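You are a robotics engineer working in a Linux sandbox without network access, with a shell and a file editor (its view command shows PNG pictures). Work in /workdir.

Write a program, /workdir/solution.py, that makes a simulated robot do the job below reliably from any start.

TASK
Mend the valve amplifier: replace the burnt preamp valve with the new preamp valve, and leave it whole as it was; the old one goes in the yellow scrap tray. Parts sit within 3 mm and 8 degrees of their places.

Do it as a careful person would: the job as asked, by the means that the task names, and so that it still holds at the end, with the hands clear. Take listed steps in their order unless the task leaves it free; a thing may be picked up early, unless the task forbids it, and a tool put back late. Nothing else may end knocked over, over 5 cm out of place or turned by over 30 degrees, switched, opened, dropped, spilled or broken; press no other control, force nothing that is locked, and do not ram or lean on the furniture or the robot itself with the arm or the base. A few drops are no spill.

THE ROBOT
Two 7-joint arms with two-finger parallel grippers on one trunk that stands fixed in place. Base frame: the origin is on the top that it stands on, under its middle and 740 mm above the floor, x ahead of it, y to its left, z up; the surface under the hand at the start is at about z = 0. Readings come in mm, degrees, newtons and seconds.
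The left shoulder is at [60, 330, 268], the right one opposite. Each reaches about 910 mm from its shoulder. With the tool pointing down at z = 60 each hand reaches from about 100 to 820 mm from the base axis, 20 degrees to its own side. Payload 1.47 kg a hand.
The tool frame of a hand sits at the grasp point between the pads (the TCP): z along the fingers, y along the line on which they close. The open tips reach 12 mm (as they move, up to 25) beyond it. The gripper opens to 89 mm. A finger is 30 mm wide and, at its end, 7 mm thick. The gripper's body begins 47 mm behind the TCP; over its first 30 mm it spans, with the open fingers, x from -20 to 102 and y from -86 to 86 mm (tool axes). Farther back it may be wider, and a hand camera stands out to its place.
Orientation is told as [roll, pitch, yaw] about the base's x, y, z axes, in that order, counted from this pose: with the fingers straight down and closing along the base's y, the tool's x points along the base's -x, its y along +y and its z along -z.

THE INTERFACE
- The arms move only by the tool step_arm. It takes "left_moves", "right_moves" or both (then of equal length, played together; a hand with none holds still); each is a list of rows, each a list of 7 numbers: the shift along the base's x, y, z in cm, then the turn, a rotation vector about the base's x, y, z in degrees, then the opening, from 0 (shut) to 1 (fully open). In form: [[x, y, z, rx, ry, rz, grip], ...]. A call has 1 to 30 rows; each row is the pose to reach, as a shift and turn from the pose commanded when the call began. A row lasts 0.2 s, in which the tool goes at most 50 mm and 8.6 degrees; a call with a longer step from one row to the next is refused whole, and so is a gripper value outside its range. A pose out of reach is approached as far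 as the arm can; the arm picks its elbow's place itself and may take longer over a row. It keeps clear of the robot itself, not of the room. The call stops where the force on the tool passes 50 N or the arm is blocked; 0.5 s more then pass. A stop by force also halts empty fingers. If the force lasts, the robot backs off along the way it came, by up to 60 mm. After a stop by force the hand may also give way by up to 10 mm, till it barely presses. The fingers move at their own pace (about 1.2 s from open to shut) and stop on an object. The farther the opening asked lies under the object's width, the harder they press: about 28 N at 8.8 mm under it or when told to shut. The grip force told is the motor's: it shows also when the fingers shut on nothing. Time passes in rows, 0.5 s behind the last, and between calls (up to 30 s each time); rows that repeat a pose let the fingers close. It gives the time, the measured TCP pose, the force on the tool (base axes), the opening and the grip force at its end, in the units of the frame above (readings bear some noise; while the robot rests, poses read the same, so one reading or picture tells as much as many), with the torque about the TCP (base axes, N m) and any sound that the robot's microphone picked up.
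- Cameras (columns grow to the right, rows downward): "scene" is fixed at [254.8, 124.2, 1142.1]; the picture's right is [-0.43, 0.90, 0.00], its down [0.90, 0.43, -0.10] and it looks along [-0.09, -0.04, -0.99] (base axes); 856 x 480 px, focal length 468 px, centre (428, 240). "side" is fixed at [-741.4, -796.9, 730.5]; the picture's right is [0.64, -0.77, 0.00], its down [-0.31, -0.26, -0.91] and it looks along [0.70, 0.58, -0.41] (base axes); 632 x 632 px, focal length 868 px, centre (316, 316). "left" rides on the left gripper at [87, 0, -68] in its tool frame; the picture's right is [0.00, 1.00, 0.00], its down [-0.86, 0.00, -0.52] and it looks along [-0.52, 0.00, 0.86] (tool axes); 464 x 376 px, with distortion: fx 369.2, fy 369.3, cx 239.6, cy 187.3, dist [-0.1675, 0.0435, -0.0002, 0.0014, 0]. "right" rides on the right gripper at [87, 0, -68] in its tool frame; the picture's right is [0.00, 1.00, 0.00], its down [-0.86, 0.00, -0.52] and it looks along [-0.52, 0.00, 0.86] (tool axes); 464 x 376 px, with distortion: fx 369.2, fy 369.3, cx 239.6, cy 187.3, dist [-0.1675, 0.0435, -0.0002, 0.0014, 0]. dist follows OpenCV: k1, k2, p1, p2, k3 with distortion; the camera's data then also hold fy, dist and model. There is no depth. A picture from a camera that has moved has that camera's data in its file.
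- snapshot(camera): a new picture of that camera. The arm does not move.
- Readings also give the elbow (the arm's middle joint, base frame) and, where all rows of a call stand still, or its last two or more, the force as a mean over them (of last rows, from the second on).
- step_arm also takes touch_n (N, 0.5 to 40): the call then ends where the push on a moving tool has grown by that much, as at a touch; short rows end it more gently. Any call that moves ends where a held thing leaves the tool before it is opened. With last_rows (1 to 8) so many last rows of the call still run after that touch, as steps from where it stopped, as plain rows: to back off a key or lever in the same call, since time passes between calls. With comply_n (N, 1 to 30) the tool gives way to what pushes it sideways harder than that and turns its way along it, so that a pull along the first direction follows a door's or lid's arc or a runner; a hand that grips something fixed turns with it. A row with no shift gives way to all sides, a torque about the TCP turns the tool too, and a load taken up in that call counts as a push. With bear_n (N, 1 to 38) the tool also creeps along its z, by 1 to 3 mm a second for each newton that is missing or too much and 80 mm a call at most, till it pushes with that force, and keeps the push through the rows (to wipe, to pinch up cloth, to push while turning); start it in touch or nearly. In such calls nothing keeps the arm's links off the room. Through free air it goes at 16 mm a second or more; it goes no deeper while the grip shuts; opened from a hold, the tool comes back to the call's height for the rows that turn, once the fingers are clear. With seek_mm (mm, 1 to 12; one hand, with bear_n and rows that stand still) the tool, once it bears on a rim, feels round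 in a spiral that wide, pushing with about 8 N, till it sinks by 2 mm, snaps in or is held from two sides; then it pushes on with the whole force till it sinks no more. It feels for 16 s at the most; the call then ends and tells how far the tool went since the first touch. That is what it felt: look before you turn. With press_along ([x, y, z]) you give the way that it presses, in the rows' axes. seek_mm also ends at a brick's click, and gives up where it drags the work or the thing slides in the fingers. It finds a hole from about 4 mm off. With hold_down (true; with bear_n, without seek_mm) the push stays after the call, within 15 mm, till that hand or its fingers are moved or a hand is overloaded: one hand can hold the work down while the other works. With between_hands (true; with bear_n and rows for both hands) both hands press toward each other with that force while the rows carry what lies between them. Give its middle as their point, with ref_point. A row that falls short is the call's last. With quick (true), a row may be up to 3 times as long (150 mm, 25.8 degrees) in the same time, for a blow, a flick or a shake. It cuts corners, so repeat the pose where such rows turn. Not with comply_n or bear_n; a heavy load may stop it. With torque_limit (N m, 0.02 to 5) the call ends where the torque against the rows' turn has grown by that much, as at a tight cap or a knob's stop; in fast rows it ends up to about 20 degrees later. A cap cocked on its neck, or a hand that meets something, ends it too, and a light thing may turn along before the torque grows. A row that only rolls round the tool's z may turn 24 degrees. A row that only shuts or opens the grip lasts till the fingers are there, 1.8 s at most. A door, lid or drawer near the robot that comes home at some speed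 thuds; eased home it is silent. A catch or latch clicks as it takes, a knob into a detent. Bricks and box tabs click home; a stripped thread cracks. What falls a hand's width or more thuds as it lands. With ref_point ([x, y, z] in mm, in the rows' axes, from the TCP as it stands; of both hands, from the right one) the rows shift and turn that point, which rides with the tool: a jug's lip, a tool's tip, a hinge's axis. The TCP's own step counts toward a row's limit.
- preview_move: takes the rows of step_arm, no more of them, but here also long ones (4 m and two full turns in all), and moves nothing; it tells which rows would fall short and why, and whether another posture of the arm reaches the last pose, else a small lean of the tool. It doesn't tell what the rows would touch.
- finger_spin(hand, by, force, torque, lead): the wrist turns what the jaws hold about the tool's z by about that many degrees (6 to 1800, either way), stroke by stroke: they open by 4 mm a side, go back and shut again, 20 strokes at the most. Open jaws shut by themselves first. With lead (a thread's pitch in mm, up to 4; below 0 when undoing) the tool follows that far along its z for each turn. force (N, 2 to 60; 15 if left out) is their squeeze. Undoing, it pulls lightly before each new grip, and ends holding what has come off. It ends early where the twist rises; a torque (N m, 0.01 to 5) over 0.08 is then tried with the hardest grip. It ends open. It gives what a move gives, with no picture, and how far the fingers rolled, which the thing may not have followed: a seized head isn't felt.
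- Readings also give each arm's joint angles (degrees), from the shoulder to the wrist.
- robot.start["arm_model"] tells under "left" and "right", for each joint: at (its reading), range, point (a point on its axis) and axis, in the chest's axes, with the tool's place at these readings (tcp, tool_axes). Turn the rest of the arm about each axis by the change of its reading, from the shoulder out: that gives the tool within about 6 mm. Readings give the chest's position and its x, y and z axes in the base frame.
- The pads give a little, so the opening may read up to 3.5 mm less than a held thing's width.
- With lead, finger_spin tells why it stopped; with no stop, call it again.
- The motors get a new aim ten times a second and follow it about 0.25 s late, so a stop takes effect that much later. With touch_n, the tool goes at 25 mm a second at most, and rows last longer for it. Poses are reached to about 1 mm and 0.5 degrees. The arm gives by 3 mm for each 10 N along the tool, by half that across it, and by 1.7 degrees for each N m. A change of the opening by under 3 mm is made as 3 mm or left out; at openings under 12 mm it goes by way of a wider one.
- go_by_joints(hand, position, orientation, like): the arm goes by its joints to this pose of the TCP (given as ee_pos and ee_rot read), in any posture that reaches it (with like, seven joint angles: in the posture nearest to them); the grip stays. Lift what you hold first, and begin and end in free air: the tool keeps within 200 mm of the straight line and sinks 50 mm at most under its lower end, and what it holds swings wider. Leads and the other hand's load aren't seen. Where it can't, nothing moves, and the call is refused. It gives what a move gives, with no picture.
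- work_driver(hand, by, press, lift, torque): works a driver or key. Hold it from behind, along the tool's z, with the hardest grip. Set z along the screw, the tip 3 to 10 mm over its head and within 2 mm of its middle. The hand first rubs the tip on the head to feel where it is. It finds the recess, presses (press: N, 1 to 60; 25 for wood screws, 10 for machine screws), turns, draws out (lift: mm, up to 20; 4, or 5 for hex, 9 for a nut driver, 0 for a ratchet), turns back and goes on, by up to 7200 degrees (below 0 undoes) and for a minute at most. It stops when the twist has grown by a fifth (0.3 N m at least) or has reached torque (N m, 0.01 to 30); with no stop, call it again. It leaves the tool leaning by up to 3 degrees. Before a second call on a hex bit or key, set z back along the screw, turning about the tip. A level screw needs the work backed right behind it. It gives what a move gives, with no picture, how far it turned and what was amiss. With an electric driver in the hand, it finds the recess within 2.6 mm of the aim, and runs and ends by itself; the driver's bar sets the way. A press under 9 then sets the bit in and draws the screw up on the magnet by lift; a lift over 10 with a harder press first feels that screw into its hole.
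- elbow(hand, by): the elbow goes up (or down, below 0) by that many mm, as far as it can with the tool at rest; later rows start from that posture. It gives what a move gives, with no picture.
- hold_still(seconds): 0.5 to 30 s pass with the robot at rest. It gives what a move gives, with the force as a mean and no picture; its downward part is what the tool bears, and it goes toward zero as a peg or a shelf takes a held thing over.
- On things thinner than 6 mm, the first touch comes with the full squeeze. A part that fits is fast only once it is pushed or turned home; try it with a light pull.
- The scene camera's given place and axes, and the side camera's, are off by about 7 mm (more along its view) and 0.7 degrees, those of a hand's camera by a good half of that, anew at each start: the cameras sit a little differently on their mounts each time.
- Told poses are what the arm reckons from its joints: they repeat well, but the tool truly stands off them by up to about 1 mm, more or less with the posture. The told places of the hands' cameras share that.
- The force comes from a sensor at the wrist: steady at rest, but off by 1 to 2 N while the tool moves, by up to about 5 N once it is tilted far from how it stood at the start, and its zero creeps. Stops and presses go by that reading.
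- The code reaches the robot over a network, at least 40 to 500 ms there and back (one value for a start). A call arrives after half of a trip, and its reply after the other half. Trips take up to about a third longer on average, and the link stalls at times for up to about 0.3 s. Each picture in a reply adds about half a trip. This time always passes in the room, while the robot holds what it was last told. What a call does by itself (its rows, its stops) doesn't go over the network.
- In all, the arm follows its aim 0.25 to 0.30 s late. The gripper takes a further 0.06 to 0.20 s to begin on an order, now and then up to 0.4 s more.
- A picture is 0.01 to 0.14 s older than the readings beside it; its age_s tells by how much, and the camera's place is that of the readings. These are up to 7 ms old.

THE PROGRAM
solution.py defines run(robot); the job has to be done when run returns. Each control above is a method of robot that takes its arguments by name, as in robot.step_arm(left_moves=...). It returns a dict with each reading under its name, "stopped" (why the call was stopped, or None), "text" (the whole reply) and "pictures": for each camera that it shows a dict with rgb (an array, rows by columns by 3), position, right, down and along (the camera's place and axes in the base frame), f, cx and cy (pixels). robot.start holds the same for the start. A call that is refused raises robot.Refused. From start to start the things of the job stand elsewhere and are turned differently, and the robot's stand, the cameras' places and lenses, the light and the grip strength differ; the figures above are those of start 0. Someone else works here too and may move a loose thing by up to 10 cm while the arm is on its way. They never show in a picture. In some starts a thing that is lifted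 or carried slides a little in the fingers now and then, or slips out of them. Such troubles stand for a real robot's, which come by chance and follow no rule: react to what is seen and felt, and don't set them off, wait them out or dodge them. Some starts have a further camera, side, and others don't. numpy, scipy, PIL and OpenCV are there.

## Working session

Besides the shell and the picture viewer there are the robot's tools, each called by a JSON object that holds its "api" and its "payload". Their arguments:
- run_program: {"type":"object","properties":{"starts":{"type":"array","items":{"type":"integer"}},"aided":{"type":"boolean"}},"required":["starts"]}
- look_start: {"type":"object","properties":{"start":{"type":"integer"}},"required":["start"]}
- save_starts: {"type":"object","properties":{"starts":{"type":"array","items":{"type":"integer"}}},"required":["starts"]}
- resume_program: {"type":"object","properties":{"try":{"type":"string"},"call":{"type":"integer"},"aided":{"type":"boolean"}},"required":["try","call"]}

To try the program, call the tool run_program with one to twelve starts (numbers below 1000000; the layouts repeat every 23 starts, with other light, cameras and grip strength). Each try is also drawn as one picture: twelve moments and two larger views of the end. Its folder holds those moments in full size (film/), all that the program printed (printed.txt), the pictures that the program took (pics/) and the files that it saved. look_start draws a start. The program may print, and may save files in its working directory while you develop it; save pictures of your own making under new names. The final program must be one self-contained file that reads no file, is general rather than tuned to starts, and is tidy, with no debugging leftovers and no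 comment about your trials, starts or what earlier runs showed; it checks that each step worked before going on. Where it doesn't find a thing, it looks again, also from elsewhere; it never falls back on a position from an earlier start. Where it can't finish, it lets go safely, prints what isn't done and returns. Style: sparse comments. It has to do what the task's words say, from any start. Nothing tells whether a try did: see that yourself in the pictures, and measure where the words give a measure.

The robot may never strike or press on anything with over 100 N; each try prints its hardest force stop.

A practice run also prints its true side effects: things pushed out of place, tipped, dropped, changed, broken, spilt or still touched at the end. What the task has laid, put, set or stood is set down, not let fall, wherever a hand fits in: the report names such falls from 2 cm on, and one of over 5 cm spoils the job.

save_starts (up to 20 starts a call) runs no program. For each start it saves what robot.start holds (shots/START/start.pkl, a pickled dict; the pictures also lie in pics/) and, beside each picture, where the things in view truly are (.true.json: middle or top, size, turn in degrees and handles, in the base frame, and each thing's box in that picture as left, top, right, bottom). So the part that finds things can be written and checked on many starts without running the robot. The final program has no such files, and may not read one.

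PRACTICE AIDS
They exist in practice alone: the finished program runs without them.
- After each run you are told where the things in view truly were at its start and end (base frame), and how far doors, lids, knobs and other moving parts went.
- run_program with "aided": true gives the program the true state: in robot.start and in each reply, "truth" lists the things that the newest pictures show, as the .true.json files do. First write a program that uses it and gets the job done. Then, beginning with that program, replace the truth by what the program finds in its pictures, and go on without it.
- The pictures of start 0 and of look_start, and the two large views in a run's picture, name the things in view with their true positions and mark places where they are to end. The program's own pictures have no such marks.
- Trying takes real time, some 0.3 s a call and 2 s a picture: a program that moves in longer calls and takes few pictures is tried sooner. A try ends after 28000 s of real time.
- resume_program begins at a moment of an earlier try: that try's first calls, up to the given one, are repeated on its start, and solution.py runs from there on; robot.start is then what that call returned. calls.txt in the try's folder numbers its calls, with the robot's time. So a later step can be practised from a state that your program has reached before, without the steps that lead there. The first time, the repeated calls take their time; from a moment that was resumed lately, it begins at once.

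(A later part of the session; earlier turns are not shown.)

```bash
cd /workdir/dev && wc -l p*.py dbg.py && cat p1_core.py p2_view.py
```

```text
  201 p1_core.py
    9 p1_looks.py
  153 p2_view.py
   88 p3_room.py
  148 p3_sparts.py
  146 p3_tfind.py
  267 p4_job.py
  344 p5_steps.py
   42 dbg.py
 1398 total
import copy
from itertools import chain, product
from operator import itemgetter

import cv2
import numpy as np
from scipy import ndimage
from scipy.spatial.transform import Rotation

UP = np.array([0., 0., 1.])
DOWN = np.diag([-1., 1., -1.])
OPEN = 88.9
DECK = 60.
HOVER = 42.
TALL = 800.
NEAR, WIDE, FAR = (7, 4, 2, 2), (12, 7, 4, 2, 2), (20, 12, 7, 4, 2, 2)
LIGHTER, REDDER, WARMER = np.array([[.3, .5, .2], [.7, -.7, 0], [.7, .1, -.6]])


class Trouble(Exception):
    pass


def check(good, trouble):
    if not good:
        raise Trouble(trouble)


def unit(v):
    return v / np.linalg.norm(v, axis=-1, keepdims=True)


def spin(rotvec):
    return cv2.Rodrigues(np.radians(np.asarray(rotvec, float)))[0]


def rotvec(M):
    return Rotation.from_matrix(M).as_rotvec(degrees=True)


def wrap(deg):
    return (deg + 180) % 360 - 180


def bearing(v):
    return np.degrees(np.arctan2(v[1], v[0]))


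def tool(yaw, pitch=0., roll=0.):
    return spin([0, 0, yaw]) @ spin([0, pitch, 0]) @ spin([roll, 0, 0]) @ DOWN


def swing_twist(T):
    axis = np.cross(-UP, T[:, 2])
    swing = axis / max(np.linalg.norm(axis), 1e-9) * np.degrees(np.arccos(np.clip(-T[2, 2], -1, 1)))
    return swing, bearing((spin(-swing) @ T @ DOWN)[:, 0])


class Pose:
    """A place and axes; called with points of its own frame, it gives them in the outer one."""

    def __init__(self, p=(0, 0, 0), R=np.eye(3)):
        self.p, self.R = np.array(p, float), R

    def __call__(self, points):
        return self.p + np.asarray(points, float) @ self.R.T

    def __matmul__(self, other):
        return Pose(self(other.p), self.R @ other.R)

    def inverse(self):
        return Pose(-self.p @ self.R, self.R.T)

    def moved(self, x, y, z=0., yaw=0.):
        return self @ Pose([x, y, z], spin([0, 0, yaw]))

    def gap(self, other):
        return np.linalg.norm(self.p - other.p)


class Arm:
    def __init__(self, robot, side):
        self.robot, self.side = robot, side
        start = robot.start
        model, chest = start['arm_model'][side], np.array(start['chest position'])
        self.at, self.limits = np.array(model['at']), np.array(model['range'])
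        self.points, self.axes = np.array(model['point']) + chest, unit(np.array(model['axis']))
        self.tcp = np.array(model['tcp']) + chest
        self.tool_axes = Rotation.from_matrix(np.array(model['tool_axes']).T).as_matrix()
        self.shoulder = self.points[0]
        self.grip, self.snaps = OPEN, 0
        self.read(start)
        self.p, self.T = self.pos, self.rot

    def read(self, reply):
        get = lambda key: np.array(reply[f'{self.side}_{key}'], float)
        self.pos, self.force, self.moment = get('ee_pos'), get('contact_force'), get('moment')
        self.rot = tool(*get('ee_rot')[::-1])
        self.width, self.joints = float(get('grip_width')), get('joint angles')
        self.text, self.stopped = reply['text'], reply.get('stopped')
        self.snaps += 'snap' in self.text

    def forward(self, q):
        M, t, points, axes = np.eye(3), np.zeros(3), [], []
        for point, axis, angle in zip(self.points, self.axes, q - self.at):
            points.append(M @ point + t)
            axes.append(M @ axis)
            Q = spin(axis * angle)
            t, M = t + M @ (point - Q @ point), M @ Q
        return M @ self.tcp + t, M @ self.tool_axes, np.array(points), np.array(axes)

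    def wrist_angle(self, p, T):
        return wrap(swing_twist(T)[1] - 180 - bearing(p - self.shoulder))

    def may_reach(self, p, T, wrist_range):
        """A quick test of a pose against the length of the arm and the turn of its wrist."""
        x, y, z = (p - self.shoulder) @ T
        return np.hypot(z - 247, np.hypot(x, y) - 76) < 645 and abs(self.wrist_angle(p, T)) < wrist_range

    def forearm(self, p, T):
        """Points under and beside the wrist and the forearm, with the elbow up."""
        wrist = p - 247 * T[:, 2]
        span, back = np.linalg.norm(self.shoulder - wrist), unit(self.shoulder - wrist)
        along = np.clip((span ** 2 + 400 ** 2 - 298 ** 2) / (2 * span), -400, 400)
        toward_elbow = along * back + np.sqrt(400 ** 2 - along ** 2) * unit(UP - back[2] * back)
        skin = np.array([[0, 0, -75], *product((-55, 55), (-55, 55), [-40])])
        return (wrist + np.linspace(0, .7, 8)[:, None, None] * toward_elbow + skin).reshape(-1, 3)

    def posture(self, p, T):
        """Elbow-up joint angles for a pose, or None."""
        sign = self.axes[0, 2]
        q = np.array([sign * bearing(p - self.shoulder), -20, 0, 130, 0, 90, -sign * self.wrist_angle(p, T)])
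        for i in range(45):
            x, M, points, axes = self.forward(q)
            error = np.r_[(p - x) / 300, cv2.Rodrigues(T @ M.T)[0].ravel()]
            J = np.r_[np.cross(axes, x - points).T / 300, axes.T]
            inverse = J.T @ np.linalg.inv(J @ J.T + 1e-4 * np.eye(6))
            relax = -np.radians(q) * [0, 0, .5, 0, .15, 0, 0] * (i < 35)
            dq = inverse @ error + (np.eye(7) - inverse @ J) @ relax
            dq *= min(1, .3 / max(abs(dq).max(), 1e-9))
            q = np.clip(q + np.degrees(dq), self.limits[:, 0] + 3, self.limits[:, 1] - 3)
        return q if np.linalg.norm(error) < 2e-3 else None

    def path(self, p0, T0, p, T, step, turn):
        """Poses along a line; the wrist turns the way that keeps it inside its range."""
        (s0, w0), (s1, _) = swing_twist(T0), swing_twist(T)
        around = wrap(bearing(p - self.shoulder) - bearing(p0 - self.shoulder))
        twist = self.wrist_angle(p, T) - self.wrist_angle(p0, T0) + around
        n = int(max(np.linalg.norm(p - p0) / step, np.hypot(twist, np.linalg.norm(s1 - s0)) / turn)) + 1
        return [(p0 + (p - p0) * k, spin(s0 + (s1 - s0) * k) @ tool(w0 + twist * k)) for k in np.arange(1, n + 1) / n]

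    def rows(self, poses):
        rows, last = [], np.zeros(3)
        for p, T in poses:
            turn = rotvec(T @ self.T.T)
            last = turn - 360 * unit(turn) if np.linalg.norm(turn - last) > 200 else turn
            rows.append([*map(float, np.r_[(p - self.p) / 10, last]), self.grip / OPEN])
        return rows

    def play(self, poses, **options):
        reply = self.robot.step_arm(**{f'{self.side}_moves': self.rows(poses)}, **options)
        self.read(reply)
        done = not self.stopped and 'out of reach' not in self.text
        p, T = poses[-1]
        self.p = p if np.linalg.norm(self.pos - p) < .8 else self.pos
        self.T = T if np.linalg.norm(rotvec(T @ self.rot.T)) < 1 else self.rot
        return done

    def follow(self, poses, **options):
        return all(self.play(poses[i:i + 22], **options) for i in range(0, len(poses), 22))

    def move(self, p=None, T=None, grip=None, step=25, rest=0, **options):
        self.grip = self.grip if grip is None else float(grip)
        poses = self.path(self.p, self.T, self.p if p is None else p, self.T if T is None else T, step, 7.5)
        return self.follow(poses + poses[-1:] * rest, **options)

    def reaches(self, poses):
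        poses = poses[::-1 - len(poses) // 30][::-1]
        try:
            return 'every row is in reach' in self.robot.preview_move(**{f'{self.side}_moves': self.rows(poses)})['text']
        except self.robot.Refused:
            return False

    def raise_elbow(self):
        if abs(self.joints[2]) > 35:
            try:
                self.read(self.robot.elbow(hand=self.side, by=120))
            except self.robot.Refused:
                pass

    def by_joints(self, p, T, q):
        angles = Rotation.from_matrix(T @ DOWN).as_euler('xyz', degrees=True)
        try:
            reply = self.robot.go_by_joints(hand=self.side, position=[*map(float, p)],
                                            orientation=[*map(float, angles)], like=[*map(float, q)])
        except self.robot.Refused:
            return False
        self.read(reply)
        done = not self.stopped and np.linalg.norm(self.pos - p) < 5
        self.p, self.T = (np.array(p, float), T) if done else (self.pos, self.rot)
        return done


def line(a, b, n=10):
    return np.linspace(np.array(a, float), np.array(b, float), n)


def frame(axis):
    """Axes, as columns, whose z is the given direction and whose y is level."""
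    level = unit(np.cross(UP, axis) + [1e-9, 2e-9, 0])
    return np.c_[np.cross(level, axis), level, axis]


def circle(centre, axis, radius, n=28):
    angle = np.arange(n) * 2 * np.pi / n
    return centre + radius * np.c_[np.cos(angle), np.sin(angle)] @ frame(axis)[:, :2].T


def rectangle(half, heights, n=9):
    """The four sides, anticlockwise from the one toward +x, each at its own height."""
    corners = np.array([[1, -1], [1, 1], [-1, 1], [-1, -1], [1, -1]]) * half
    return [line([*corners[i], z], [*corners[i + 1], z], n + 2)[1:-1] for i, z in enumerate(np.broadcast_to(heights, 4))]


def block_outline(pose, half, low, top, view, n=9):
    """What bounds a block seen from above: a side's lower edge if it faces the eye, else its upper edge."""
    eye = pose.inverse()(view.eye)[:2]
    return [pose(side) for side in rectangle(half, np.where(np.r_[eye, -eye] > np.r_[half, half], low, top), n)]


def sample(image, uv):
    flat = np.float32(uv).reshape(-1, 1, 2)
    parts = [cv2.remap(image, flat[i:i + 32000], None, cv2.INTER_LINEAR, borderMode=cv2.BORDER_CONSTANT)
             for i in range(0, len(flat), 32000)]
    return np.concatenate(parts).reshape(uv.shape[:-1] + image.shape[2:])


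def tip_reach(opening):
    return np.interp(opening, [0, 20, 42, 65, OPEN], [25.3, 25.6, 24.2, 20, 12])


def hand_boxes(opening):
    """The hand as boxes (low corner, high corner) in tool axes; the first six are the fingers."""
    y, z = opening / 2, tip_reach(opening)
    finger = [([-16, y, z - 42], [16, y + 7.5, z]), ([-9, y, z - 45], [9, y + 13, z - 12]),
              ([-21, y + 3, z - 58], [21, y + 22, z - 36])]
    links = [([-19, y + 3, z - 66], [19, y + 34, z - 52]), ([-19, 10, -68], [19, y + 46, z - 64])]
    mirror = lambda boxes: [([a[0], -b[1], a[2]], [b[0], -a[1], b[2]]) for a, b in boxes]
    body = [([-25, -55, -110], [25, 55, -47]), ([-38, -45, -300], [45, 45, -75]), ([-58, -18, -125], [0, 18, -85]),
            ([40, -20, -115], [75, 20, -85]), ([75, -16, -105], [113, 16, -68])]
    return np.array(finger + mirror(finger) + links + mirror(links) + body, float)


def box_points(low, high, step):
    axes = [np.linspace(a, b, int((b - a) / step) + 2) for a, b in zip(low, high)]
    points = np.stack(np.meshgrid(*axes), -1).reshape(-1, 3)
    return points[((points == low) | (points == high)).any(1)]


def camera_axes(picture):
    return np.array([picture[key] for key in ('right', 'down', 'along')], float).T


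def light_and_hue(rgb):
    logs = np.log(np.float32(rgb) + 10)
    return logs @ np.float32(LIGHTER), logs[..., ::2] - logs[..., 1:2]


class View:
    """A hand-camera picture, taken at the tool pose p, T; mount is the camera's place and axes on the tool."""

    def __init__(self, picture, p, T, mount, opening, grey=0.):
        self.K = np.array([[picture['f'], 0, picture['cx']], [0, picture.get('fy', picture['f']), picture['cy']], [0, 0, 1]])
        self.dist = np.array(picture.get('dist', np.zeros(5)), float)
        self.p, self.T, self.opening = p, T, opening
        self.eye, self.axes = p + T @ mount[0], T @ mount[1]
        self.rgb = cv2.GaussianBlur(np.float32(picture['rgb']), (0, 0), .7)
        self.light, self.hue = light_and_hue(self.rgb)
        self.hue -= grey
        self.clear = np.ones_like(self.light)
        for low, high in hand_boxes(opening)[:6]:
            corners = self.pixel(self.p + box_points(low, high, 15) @ self.T.T)
            cv2.fillConvexPoly(self.clear, cv2.convexHull(np.int32(corners.round())), 0)
        self.clear = cv2.erode(self.clear, np.ones((5, 5)), borderValue=0)

    def pixel(self, points):
        x, y, z = np.moveaxis((points - self.eye) @ self.axes, -1, 0)
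        x, y = x / np.maximum(z, 1), y / np.maximum(z, 1)
        k1, k2, p1, p2, k3 = self.dist
        r = np.minimum(x * x + y * y, 1.2)
        scale = 1 + r * (k1 + r * (k2 + r * k3)) + 2 * (p1 * y + p2 * x)
        return np.stack([x * scale + p2 * r, y * scale + p1 * r], -1) * self.K.diagonal()[:2] + self.K[:2, 2]

    def on_plane(self, uv, z):
        flat = cv2.undistortPoints(np.float64(uv).reshape(-1, 1, 2), self.K, self.dist)[:, 0]
        rays = np.c_[flat, np.ones(len(flat))] @ self.axes.T
        return self.eye + rays * (z - self.eye[2]) / np.minimum(rays[:, 2:], -.05)

    def mask(self, colour):
        red, blue = self.hue[..., 0], self.hue[..., 1]
        return {'red': (red > .13) & (blue > -.15), 'wood': (red > .05) & (blue < -.18) & (blue > -.5),
                'yellow': (red > .05) & (blue < -.48), 'green': red < -.25,
                'grey': (abs(red) < .09) & (abs(blue) < .14)}[colour]

    def edges(self, uv, colour, reach):
        """The strongest edge across each point of a curve; colour, if known, is what grows toward its left."""
        normals = unit(np.gradient(uv, axis=0))[:, ::-1] * [1, -1]
        steps = np.arange(-reach - 1, reach + 1.1, .5)
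        across = uv[:, None] + steps[:, None] * normals[:, None]
        profile = np.sqrt(sample(self.rgb, across))
        change = profile[:, 2:] - profile[:, :-2]
        strength = np.sqrt((change ** 2).mean(-1)) if colour is None else change @ colour
        best = strength[:, 1:-1].argmax(1) + 1
        before, peak, after = (strength[np.arange(len(uv)), best + i] for i in (-1, 0, 1))
        shift = steps[best + 1] + np.clip((after - before) / 4 / np.maximum(2 * peak - before - after, 1e-6), -.3, .3)
        seen = sample(self.clear, across[:, 2:-2]).min(1) > .5
        weight = np.clip(peak / .3 - .25, 0, 1) * (peak >= np.maximum(before, after))
        return normals, uv + shift[:, None] * normals, weight * seen, seen


def fit(views, outline, guess, spread, reaches=NEAR):
    """Pulls a model's outline onto the edges in the pictures; also tells the share of it that met an edge."""
    guess = x = np.array(guess, float)
    trace = lambda x: [(view, view.pixel(points), colour) for view in views for points, colour in outline(x, view)]
    for reach in reaches:
        found = [view.edges(uv, colour, reach) for view, uv, colour in trace(x)]
        normals, targets, weights, seen = map(np.concatenate, zip(*found))
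        gaps = lambda x: ((np.concatenate([uv for _, uv, _ in trace(x)]) - targets) * normals).sum(1)
        gap, step = gaps(x), np.zeros(len(x))
        J = np.array([gaps(x + nudge) - gap for nudge in np.diag(spread) / 100]).T * 100
        for _ in range(6):
            JW = J.T * weights / (1 + (4 * (gap + J @ step) / reach) ** 2)
            step = -np.linalg.solve(JW @ J + np.eye(len(x)), JW @ gap + (x - guess) / spread)
        x = x + step * spread
    return x, (weights * (abs(gaps(x)) < 1)).sum() / max(seen.sum(), len(seen) / 2)


def measure_mount(pictures, told):
    """Where the camera really sits on the hand, from the outline of the open fingers."""
    mean = dict(pictures[0], rgb=np.mean([np.sqrt(np.float32(picture['rgb'])) for picture in pictures], 0) ** 2)
    view = View(mean, np.zeros(3), np.eye(3), told, OPEN)
    view.clear[1:-1, 1:-1] = 1
    edges = [line([15.4, 6.9, -5], [15.4, 6.9, 8]), line([15.4, 5.3, 10.8], [15.4, 3, 10.8], 6),
             line([11, 0, 11.85], [-11, 0, 11.85]), line([-14.9, 0, 7], [-14.9, 0, -3], 6)]
    mount = lambda x: (told[0] + x[:3], spin(x[3:]) @ told[1])

    def outline(x, view):
        eye, axes = mount(x)
        return [(told[0] + ((edge + [0, OPEN / 2, 0]) * [1, side, 1] - eye) @ axes @ told[1].T, -side * LIGHTER)
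                for side in (1, -1) for edge in edges]

    x, share = fit([view], outline, np.zeros(6), [8, 8, 8, .4, .4, .4], (30, 22, 15, 10, 6, 3, 2, 2))
    check(share > .7, 'the fingers are not to be seen')
    return mount(x)
```

```bash
cd /workdir/dev && cat p3_room.py p3_sparts.py
```

```text
class Room:
    """Height maps of the things on the table."""
    CELL, CORNER, SHELVES = 3., np.array([-210., -570.]), (4, 12, DECK)

    def __init__(self):
        self.xy = self.CORNER + self.CELL * np.moveaxis(np.mgrid[:300, :480], 0, -1)
        self.things, self.top = {}, np.zeros(self.xy.shape[:2])
        self.bare = self.top > 0

    def block(self, pose, half, height):
        return height * (abs((self.xy - pose.p[:2]) @ pose.R[:2, :2]) < np.add(half, 1.5)).all(-1)

    def disc(self, centre, radius, height):
        return height * (np.linalg.norm(self.xy - centre[:2], axis=-1) < radius + 1.5)

    def put(self, name, *shapes):
        self.things[name] = np.max([0 * self.top, *shapes], 0)
        self.top = np.max(list(self.things.values()), 0)

    def cells(self, points):
        index = np.rint((points[..., :2] - self.CORNER) / self.CELL).astype(int)
        return tuple(np.moveaxis(np.clip(index, 0, np.subtract(self.top.shape, 1)), -1, 0))

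    def stamp(self, part):
        points, heights = part.pose(part.points(2)), 0 * self.top
        np.maximum.at(heights, self.cells(points), points[:, 2])
        self.put(part.name, heights)

    def at(self, points):
        return self.top[self.cells(points)]

    def without(self, part):
        rest = copy.copy(self)
        rest.things = dict(self.things)
        rest.put(part.name)
        return rest

    def widened(self, cells):
        wide = copy.copy(self)
        wide.top = ndimage.maximum_filter(self.top, 2 * cells + 1)
        return wide

    def depth(self, points):
        return (self.at(points) - points[..., 2]).max(-1)

    def in_sight(self, eye, points):
        steps = np.arange(12, 230, 12)[:, None]
        return self.depth(points[..., None, :] + unit(eye - points)[..., None, :] * steps) < 0

    def spread(self, view, image, z):
        """A picture laid out on the level z, and where it shows that level."""
        uv = view.pixel(np.dstack([self.xy, np.full(self.top.shape, z)]))
        seen = sample(view.clear, uv)
        return sample(np.float32(image), uv) * seen, seen

    def match(self, views, colour, z, half, within=True):
        """The rectangle that holds the most of a colour, with the least of it round about."""
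        shown, seen = np.sum([self.spread(view, view.mask(colour), z) for view in views], 0)
        shown = shown / np.maximum(seen, 1) * within
        n = int(np.hypot(*half) / self.CELL) + 8
        offsets = self.CELL * np.moveaxis(np.mgrid[-n:n + 1, -n:n + 1], 0, -1)
        best = -1, None
        for yaw in range(-90, 90, 4):
            beyond = (abs(offsets @ spin([0, 0, yaw])[:2, :2]) - half).max(-1)
            inner = np.clip(.5 - beyond / self.CELL, 0, 1)
            outer = (beyond < 15) - inner
            score = cv2.filter2D(shown, -1, inner / inner.sum() - .3 * outer / outer.sum())
            if score.max() > best[0]:
                best = score.max(), Pose().moved(*self.xy.reshape(-1, 2)[score.argmax()], 0, yaw)
        return best

    def scan(self, views, shoulder):
        """Marks the bare table, and as a steep mound whatever is large and paper white."""
        level = np.median([view.light[view.mask('grey')] for view in views][0])
        bare, paper = np.zeros((2,) + self.top.shape, bool)
        for view in views:
            calm = np.hypot(*np.gradient(cv2.GaussianBlur(view.light, (0, 0), 1))) < .035
            bare |= self.spread(view, view.mask('grey') & calm & (abs(view.light - level) < .45), 0)[0] > .9
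            paper |= self.spread(view, view.light > level + .5, 0)[0] > .5
        self.bare = ndimage.binary_closing(bare, iterations=1)
        paper &= ~self.bare & (self.xy[..., 0] > shoulder[0] + 180) & (self.top == 0)
        labels, count = ndimage.label(ndimage.binary_opening(paper))
        sheets = np.zeros(self.top.shape, np.uint8)
        for label in np.flatnonzero(np.bincount(labels.ravel())[1:] > 400) + 1:
            cv2.fillConvexPoly(sheets, cv2.convexHull(np.int32(np.argwhere(labels == label)[:, ::-1])), 1)
        self.put('leaflet', np.minimum(ndimage.distance_transform_edt(sheets) * self.CELL * 3, 280))


class Part:
    """A thing of the job; its pose is that of the middle of its foot, with z toward its head."""
    # How far it may be off (mm along, degrees about x, y, z): where it rests, once gripped, after a carry, at home.
    RESTING, GRIPPED, CARRIED, SEATED = [3, 3, 0, 0, 0, 0], [2, .3, 0, 0, 0, 0], [1.5, .3, 3, 1, 4, 0], [.4, .4, 4, 0, 0, 0]

    def __init__(self, name, width, boxes):
        self.name, self.width, self.span, self.boxes = name, width, width, np.array(boxes, float)
        self.length = self.boxes[..., 2].max()
        self.pose, self.lost, self.marked = Pose(), False, False

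    def points(self, step, margin=0):
        return np.concatenate([box_points(low - margin, high + margin, step) for low, high in self.boxes])

    def middle(self):
        return self.pose([0, 0, self.length / 2])

    def upright(self):
        return self.pose.R[2, 2] > .985

    def refit(self, views, spread, pivot=None, reaches=NEAR):
        """The pose that fits the views, free by spread in the pivot's axes, and the share of the outline that shows."""
        pivot = pivot or self.pose.moved(0, 0, self.length)
        pose = lambda x: pivot @ Pose(x[:3], spin(x[3:])) @ pivot.inverse() @ self.pose
        x, share = fit(views, lambda x, view: self.outline(pose(x), view), np.zeros(6), np.add(spread, .01), reaches)
        log('refit', self.name, len(views), x, share)
        return pose(x), share


class Amplifier(Part):
    """Its frame lies on the table under the middle socket, x toward the back, y toward the preamp socket."""
    HALF, BACK, SOCKET = (70.5, 139.5), 29.5, 56

    def __init__(self):
        super().__init__('amplifier', 141, [([-41, -139.5, 0], [100, 139.5, DECK])])

    def outline(self, pose, view):
        chassis = block_outline(pose.moved(self.BACK, 0), self.HALF, [0, 0, DECK, 0], DECK, view, 14)
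        return [(side, REDDER) for side in chassis] + [(pose(circle([71.5, -7.7, 111.4], UP, 13.9)), LIGHTER)]

    def heights(self, room):
        at = self.pose.moved
        blocks = [(self.BACK, 0, self.HALF, DECK), (-48, 19, (9, 36), 45), (71.5, 80, (23, 36), 119), (72, -88, (21, 27), 112)]
        discs = [(71.5, -7.7, 14, 112), (0, 101, 4, 80), (0, -101, 4, 80),
                 (0, 0, 3, 136), (0, 0, 10, 131), (0, -56, 3, 128), (0, -56, 10, 123)]
        return ([room.block(at(x, y), half, z) for x, y, half, z in blocks]
                + [room.disc(at(x, y).p, radius, z) for x, y, radius, z in discs])


class Socket(Part):
    def __init__(self):
        super().__init__('socket', 23, [([-11, -11, 0], [11, 11, 8.3])])
        self.empty = False

    def outline(self, pose, view):
        mark = [(pose.moved(-19, 0)(side), LIGHTER) for side in rectangle((4.2, 1.7), .3, 5)]
        rims = [(pose(circle(UP * self.length, UP, radius)), side * LIGHTER) for radius, side in ((11.3, 1), (6.3, -1))]
        return mark + rims * self.empty


class Cage(Part):
    ROOF, GRIP, PUSH = 87, 116, 22
    RESTING, GRIPPED, CARRIED, SEATED = [3, 3, 0, 0, 0, 4], [2, .3, 0, 0, 0, 1], [1.5, .3, 3, 1, 4, 8], [.4, .4, 4, 0, 0, 2]

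    def __init__(self):
        super().__init__('cage', 12, [([-33, -92, 0], [33, 92, self.ROOF]), ([-14, -111, 0], [14, 111, 4]),
                                      ([-6, -25, self.ROOF], [6, 25, 110])])

    def outline(self, pose, view):
        handle = block_outline(pose, (6, 25), self.ROOF + .5, 109.3, view)
        return [(side, WARMER) for side in handle] + [(pose(side), None) for side in rectangle((32.8, 92), self.ROOF, 16)]

    def grasps(self):
        return [(0, self.width, self.pose([0, 0, self.GRIP]), self.pose.R @ tool(90))]


class Rod(Part):
    """A round part whose straight shank ends at the height top; base is the radius that it stands on."""

    def __init__(self, name, width, length, top, shank, base):
        super().__init__(name, width, [([-width / 2, -width / 2, 0], [width / 2, width / 2, length])])
        self.top, self.shank, self.base = top, shank, base
        self.domed, self.looks = top < length, LOOKS[name]

    def grasps(self):
        """Cost, width, place and axes of each grip; it is cheap to hold a rod so that it can be stood up."""
        options, shank = [], self.pose(np.arange(10, self.length - 12)[:, None] * UP)
        corners = np.concatenate([box_points(low, high, 300) for low, high in hand_boxes(self.width + 14)])
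        for lean, yaw in product((0, -12, -24, -36, -46, -60, -75, -90, 15, 30, 45, 58, 68, 90), np.arange(0, 360, 15 if self.upright() else 7.5)):
            T = self.pose.R @ tool(yaw, lean)
            tilt = np.degrees(np.arccos(np.clip(-T[2, 2], -1, 1)))
            if tilt > 50 or abs(T[2, 1]) > .45:
                continue
            cost = np.hypot(lean, tilt) + 40 * abs(T[2, 1]) + self.marked * min(abs(yaw - 180) / 10, 6)
            for down, back in product((20, 31), (14, 17, 20, 23, 26, 29)):
                p = self.pose([0, 0, self.length - down]) - T[:, 2] * back
                x, _, z = ((shank - p) @ T).T
                covered = ((abs(x) < 14) & (z < 21.5) & (z > -10)).sum()
                stands = (self.pose.inverse() @ Pose(p, T))(corners)[:, 2].min() > 4
                if covered >= 12:
                    options.append((cost + 100 * (not stands) + down / 4 + back / 2 + max(18 - covered, 0), self.width, p, T))
        for turn, lean in product((90, -90), (0, 10, -10, 20, -20, 30, -30)) if abs(self.pose.R[2, 2]) < .2 else ():
            T = tool(bearing(self.pose.R[:, 2]) + turn, lean)
            options += [(240 + abs(lean) + back, self.length, self.middle() - T[:, 2] * back, T) for back in (15, 17, 19)]
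        return options


class Shield(Rod):
    GRIP, PUSH = 51, 20

    def __init__(self):
        super().__init__('shield', 26, 57, 57, 57, 13)

    def outline(self, pose, view):
        return [(pose(circle(UP * self.length, UP, radius)), colour) for radius, colour in ((13.1, None), (5.5, -LIGHTER))]


class Valve(Rod):
    """Once it is marked, its x axis points to the red stripe."""
    GRIP, PUSH, SKIN = 48, 16, 10.7
    GRIPPED, CARRIED, SEATED = [2, 0, 0, 0, 0, 6], [0, 0, 3, 0, 0, 6], [0, 0, 4, 0, 0, 6]

    def __init__(self, name):
        super().__init__(name, 21, 54, 39.5, 32, 6)

    def outline(self, pose, view):
        stripe = pose @ Pose([self.SKIN, 0, 16], spin([0, 90, 0]))
        return [(stripe(side), REDDER) for side in rectangle((8.5, 1.25), 0, 6)]

    def find_stripe(self, views, room):
        """Turns the pose toward the narrow red ridge on the glass, if the views show one."""
        normals = circle(0, UP, 1, 180) @ frame(UP)
        skin = self.pose(self.SKIN * normals[:, None] + np.linspace(11, 21, 6)[:, None] * UP)
        ridges = []
        for view in views:
            uv = view.pixel(skin)
            red = sample(np.float32(view.hue[..., 0]), uv)
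            ridge = np.median(red - np.maximum(np.roll(red, 8, 0), np.roll(red, -8, 0)), 1)
            facing = normals @ self.pose.R.T @ unit(view.eye - self.middle())
            seen = (sample(view.clear, uv).min(1) > .5) & room.in_sight(view.eye, skin[:, 2])
            ridges.append(ndimage.gaussian_filter1d(ridge, 1.5, mode='wrap') * seen * np.clip(5 * facing, 0, 1))
        turn = np.max(ridges, 0).argmax()
        log('stripe', np.max(ridges, 1), 2 * turn)
        self.marked = np.max(ridges) > .15
        if self.marked:
            self.pose = self.pose.moved(0, 0, 0, 2 * turn)
        return self.marked
```

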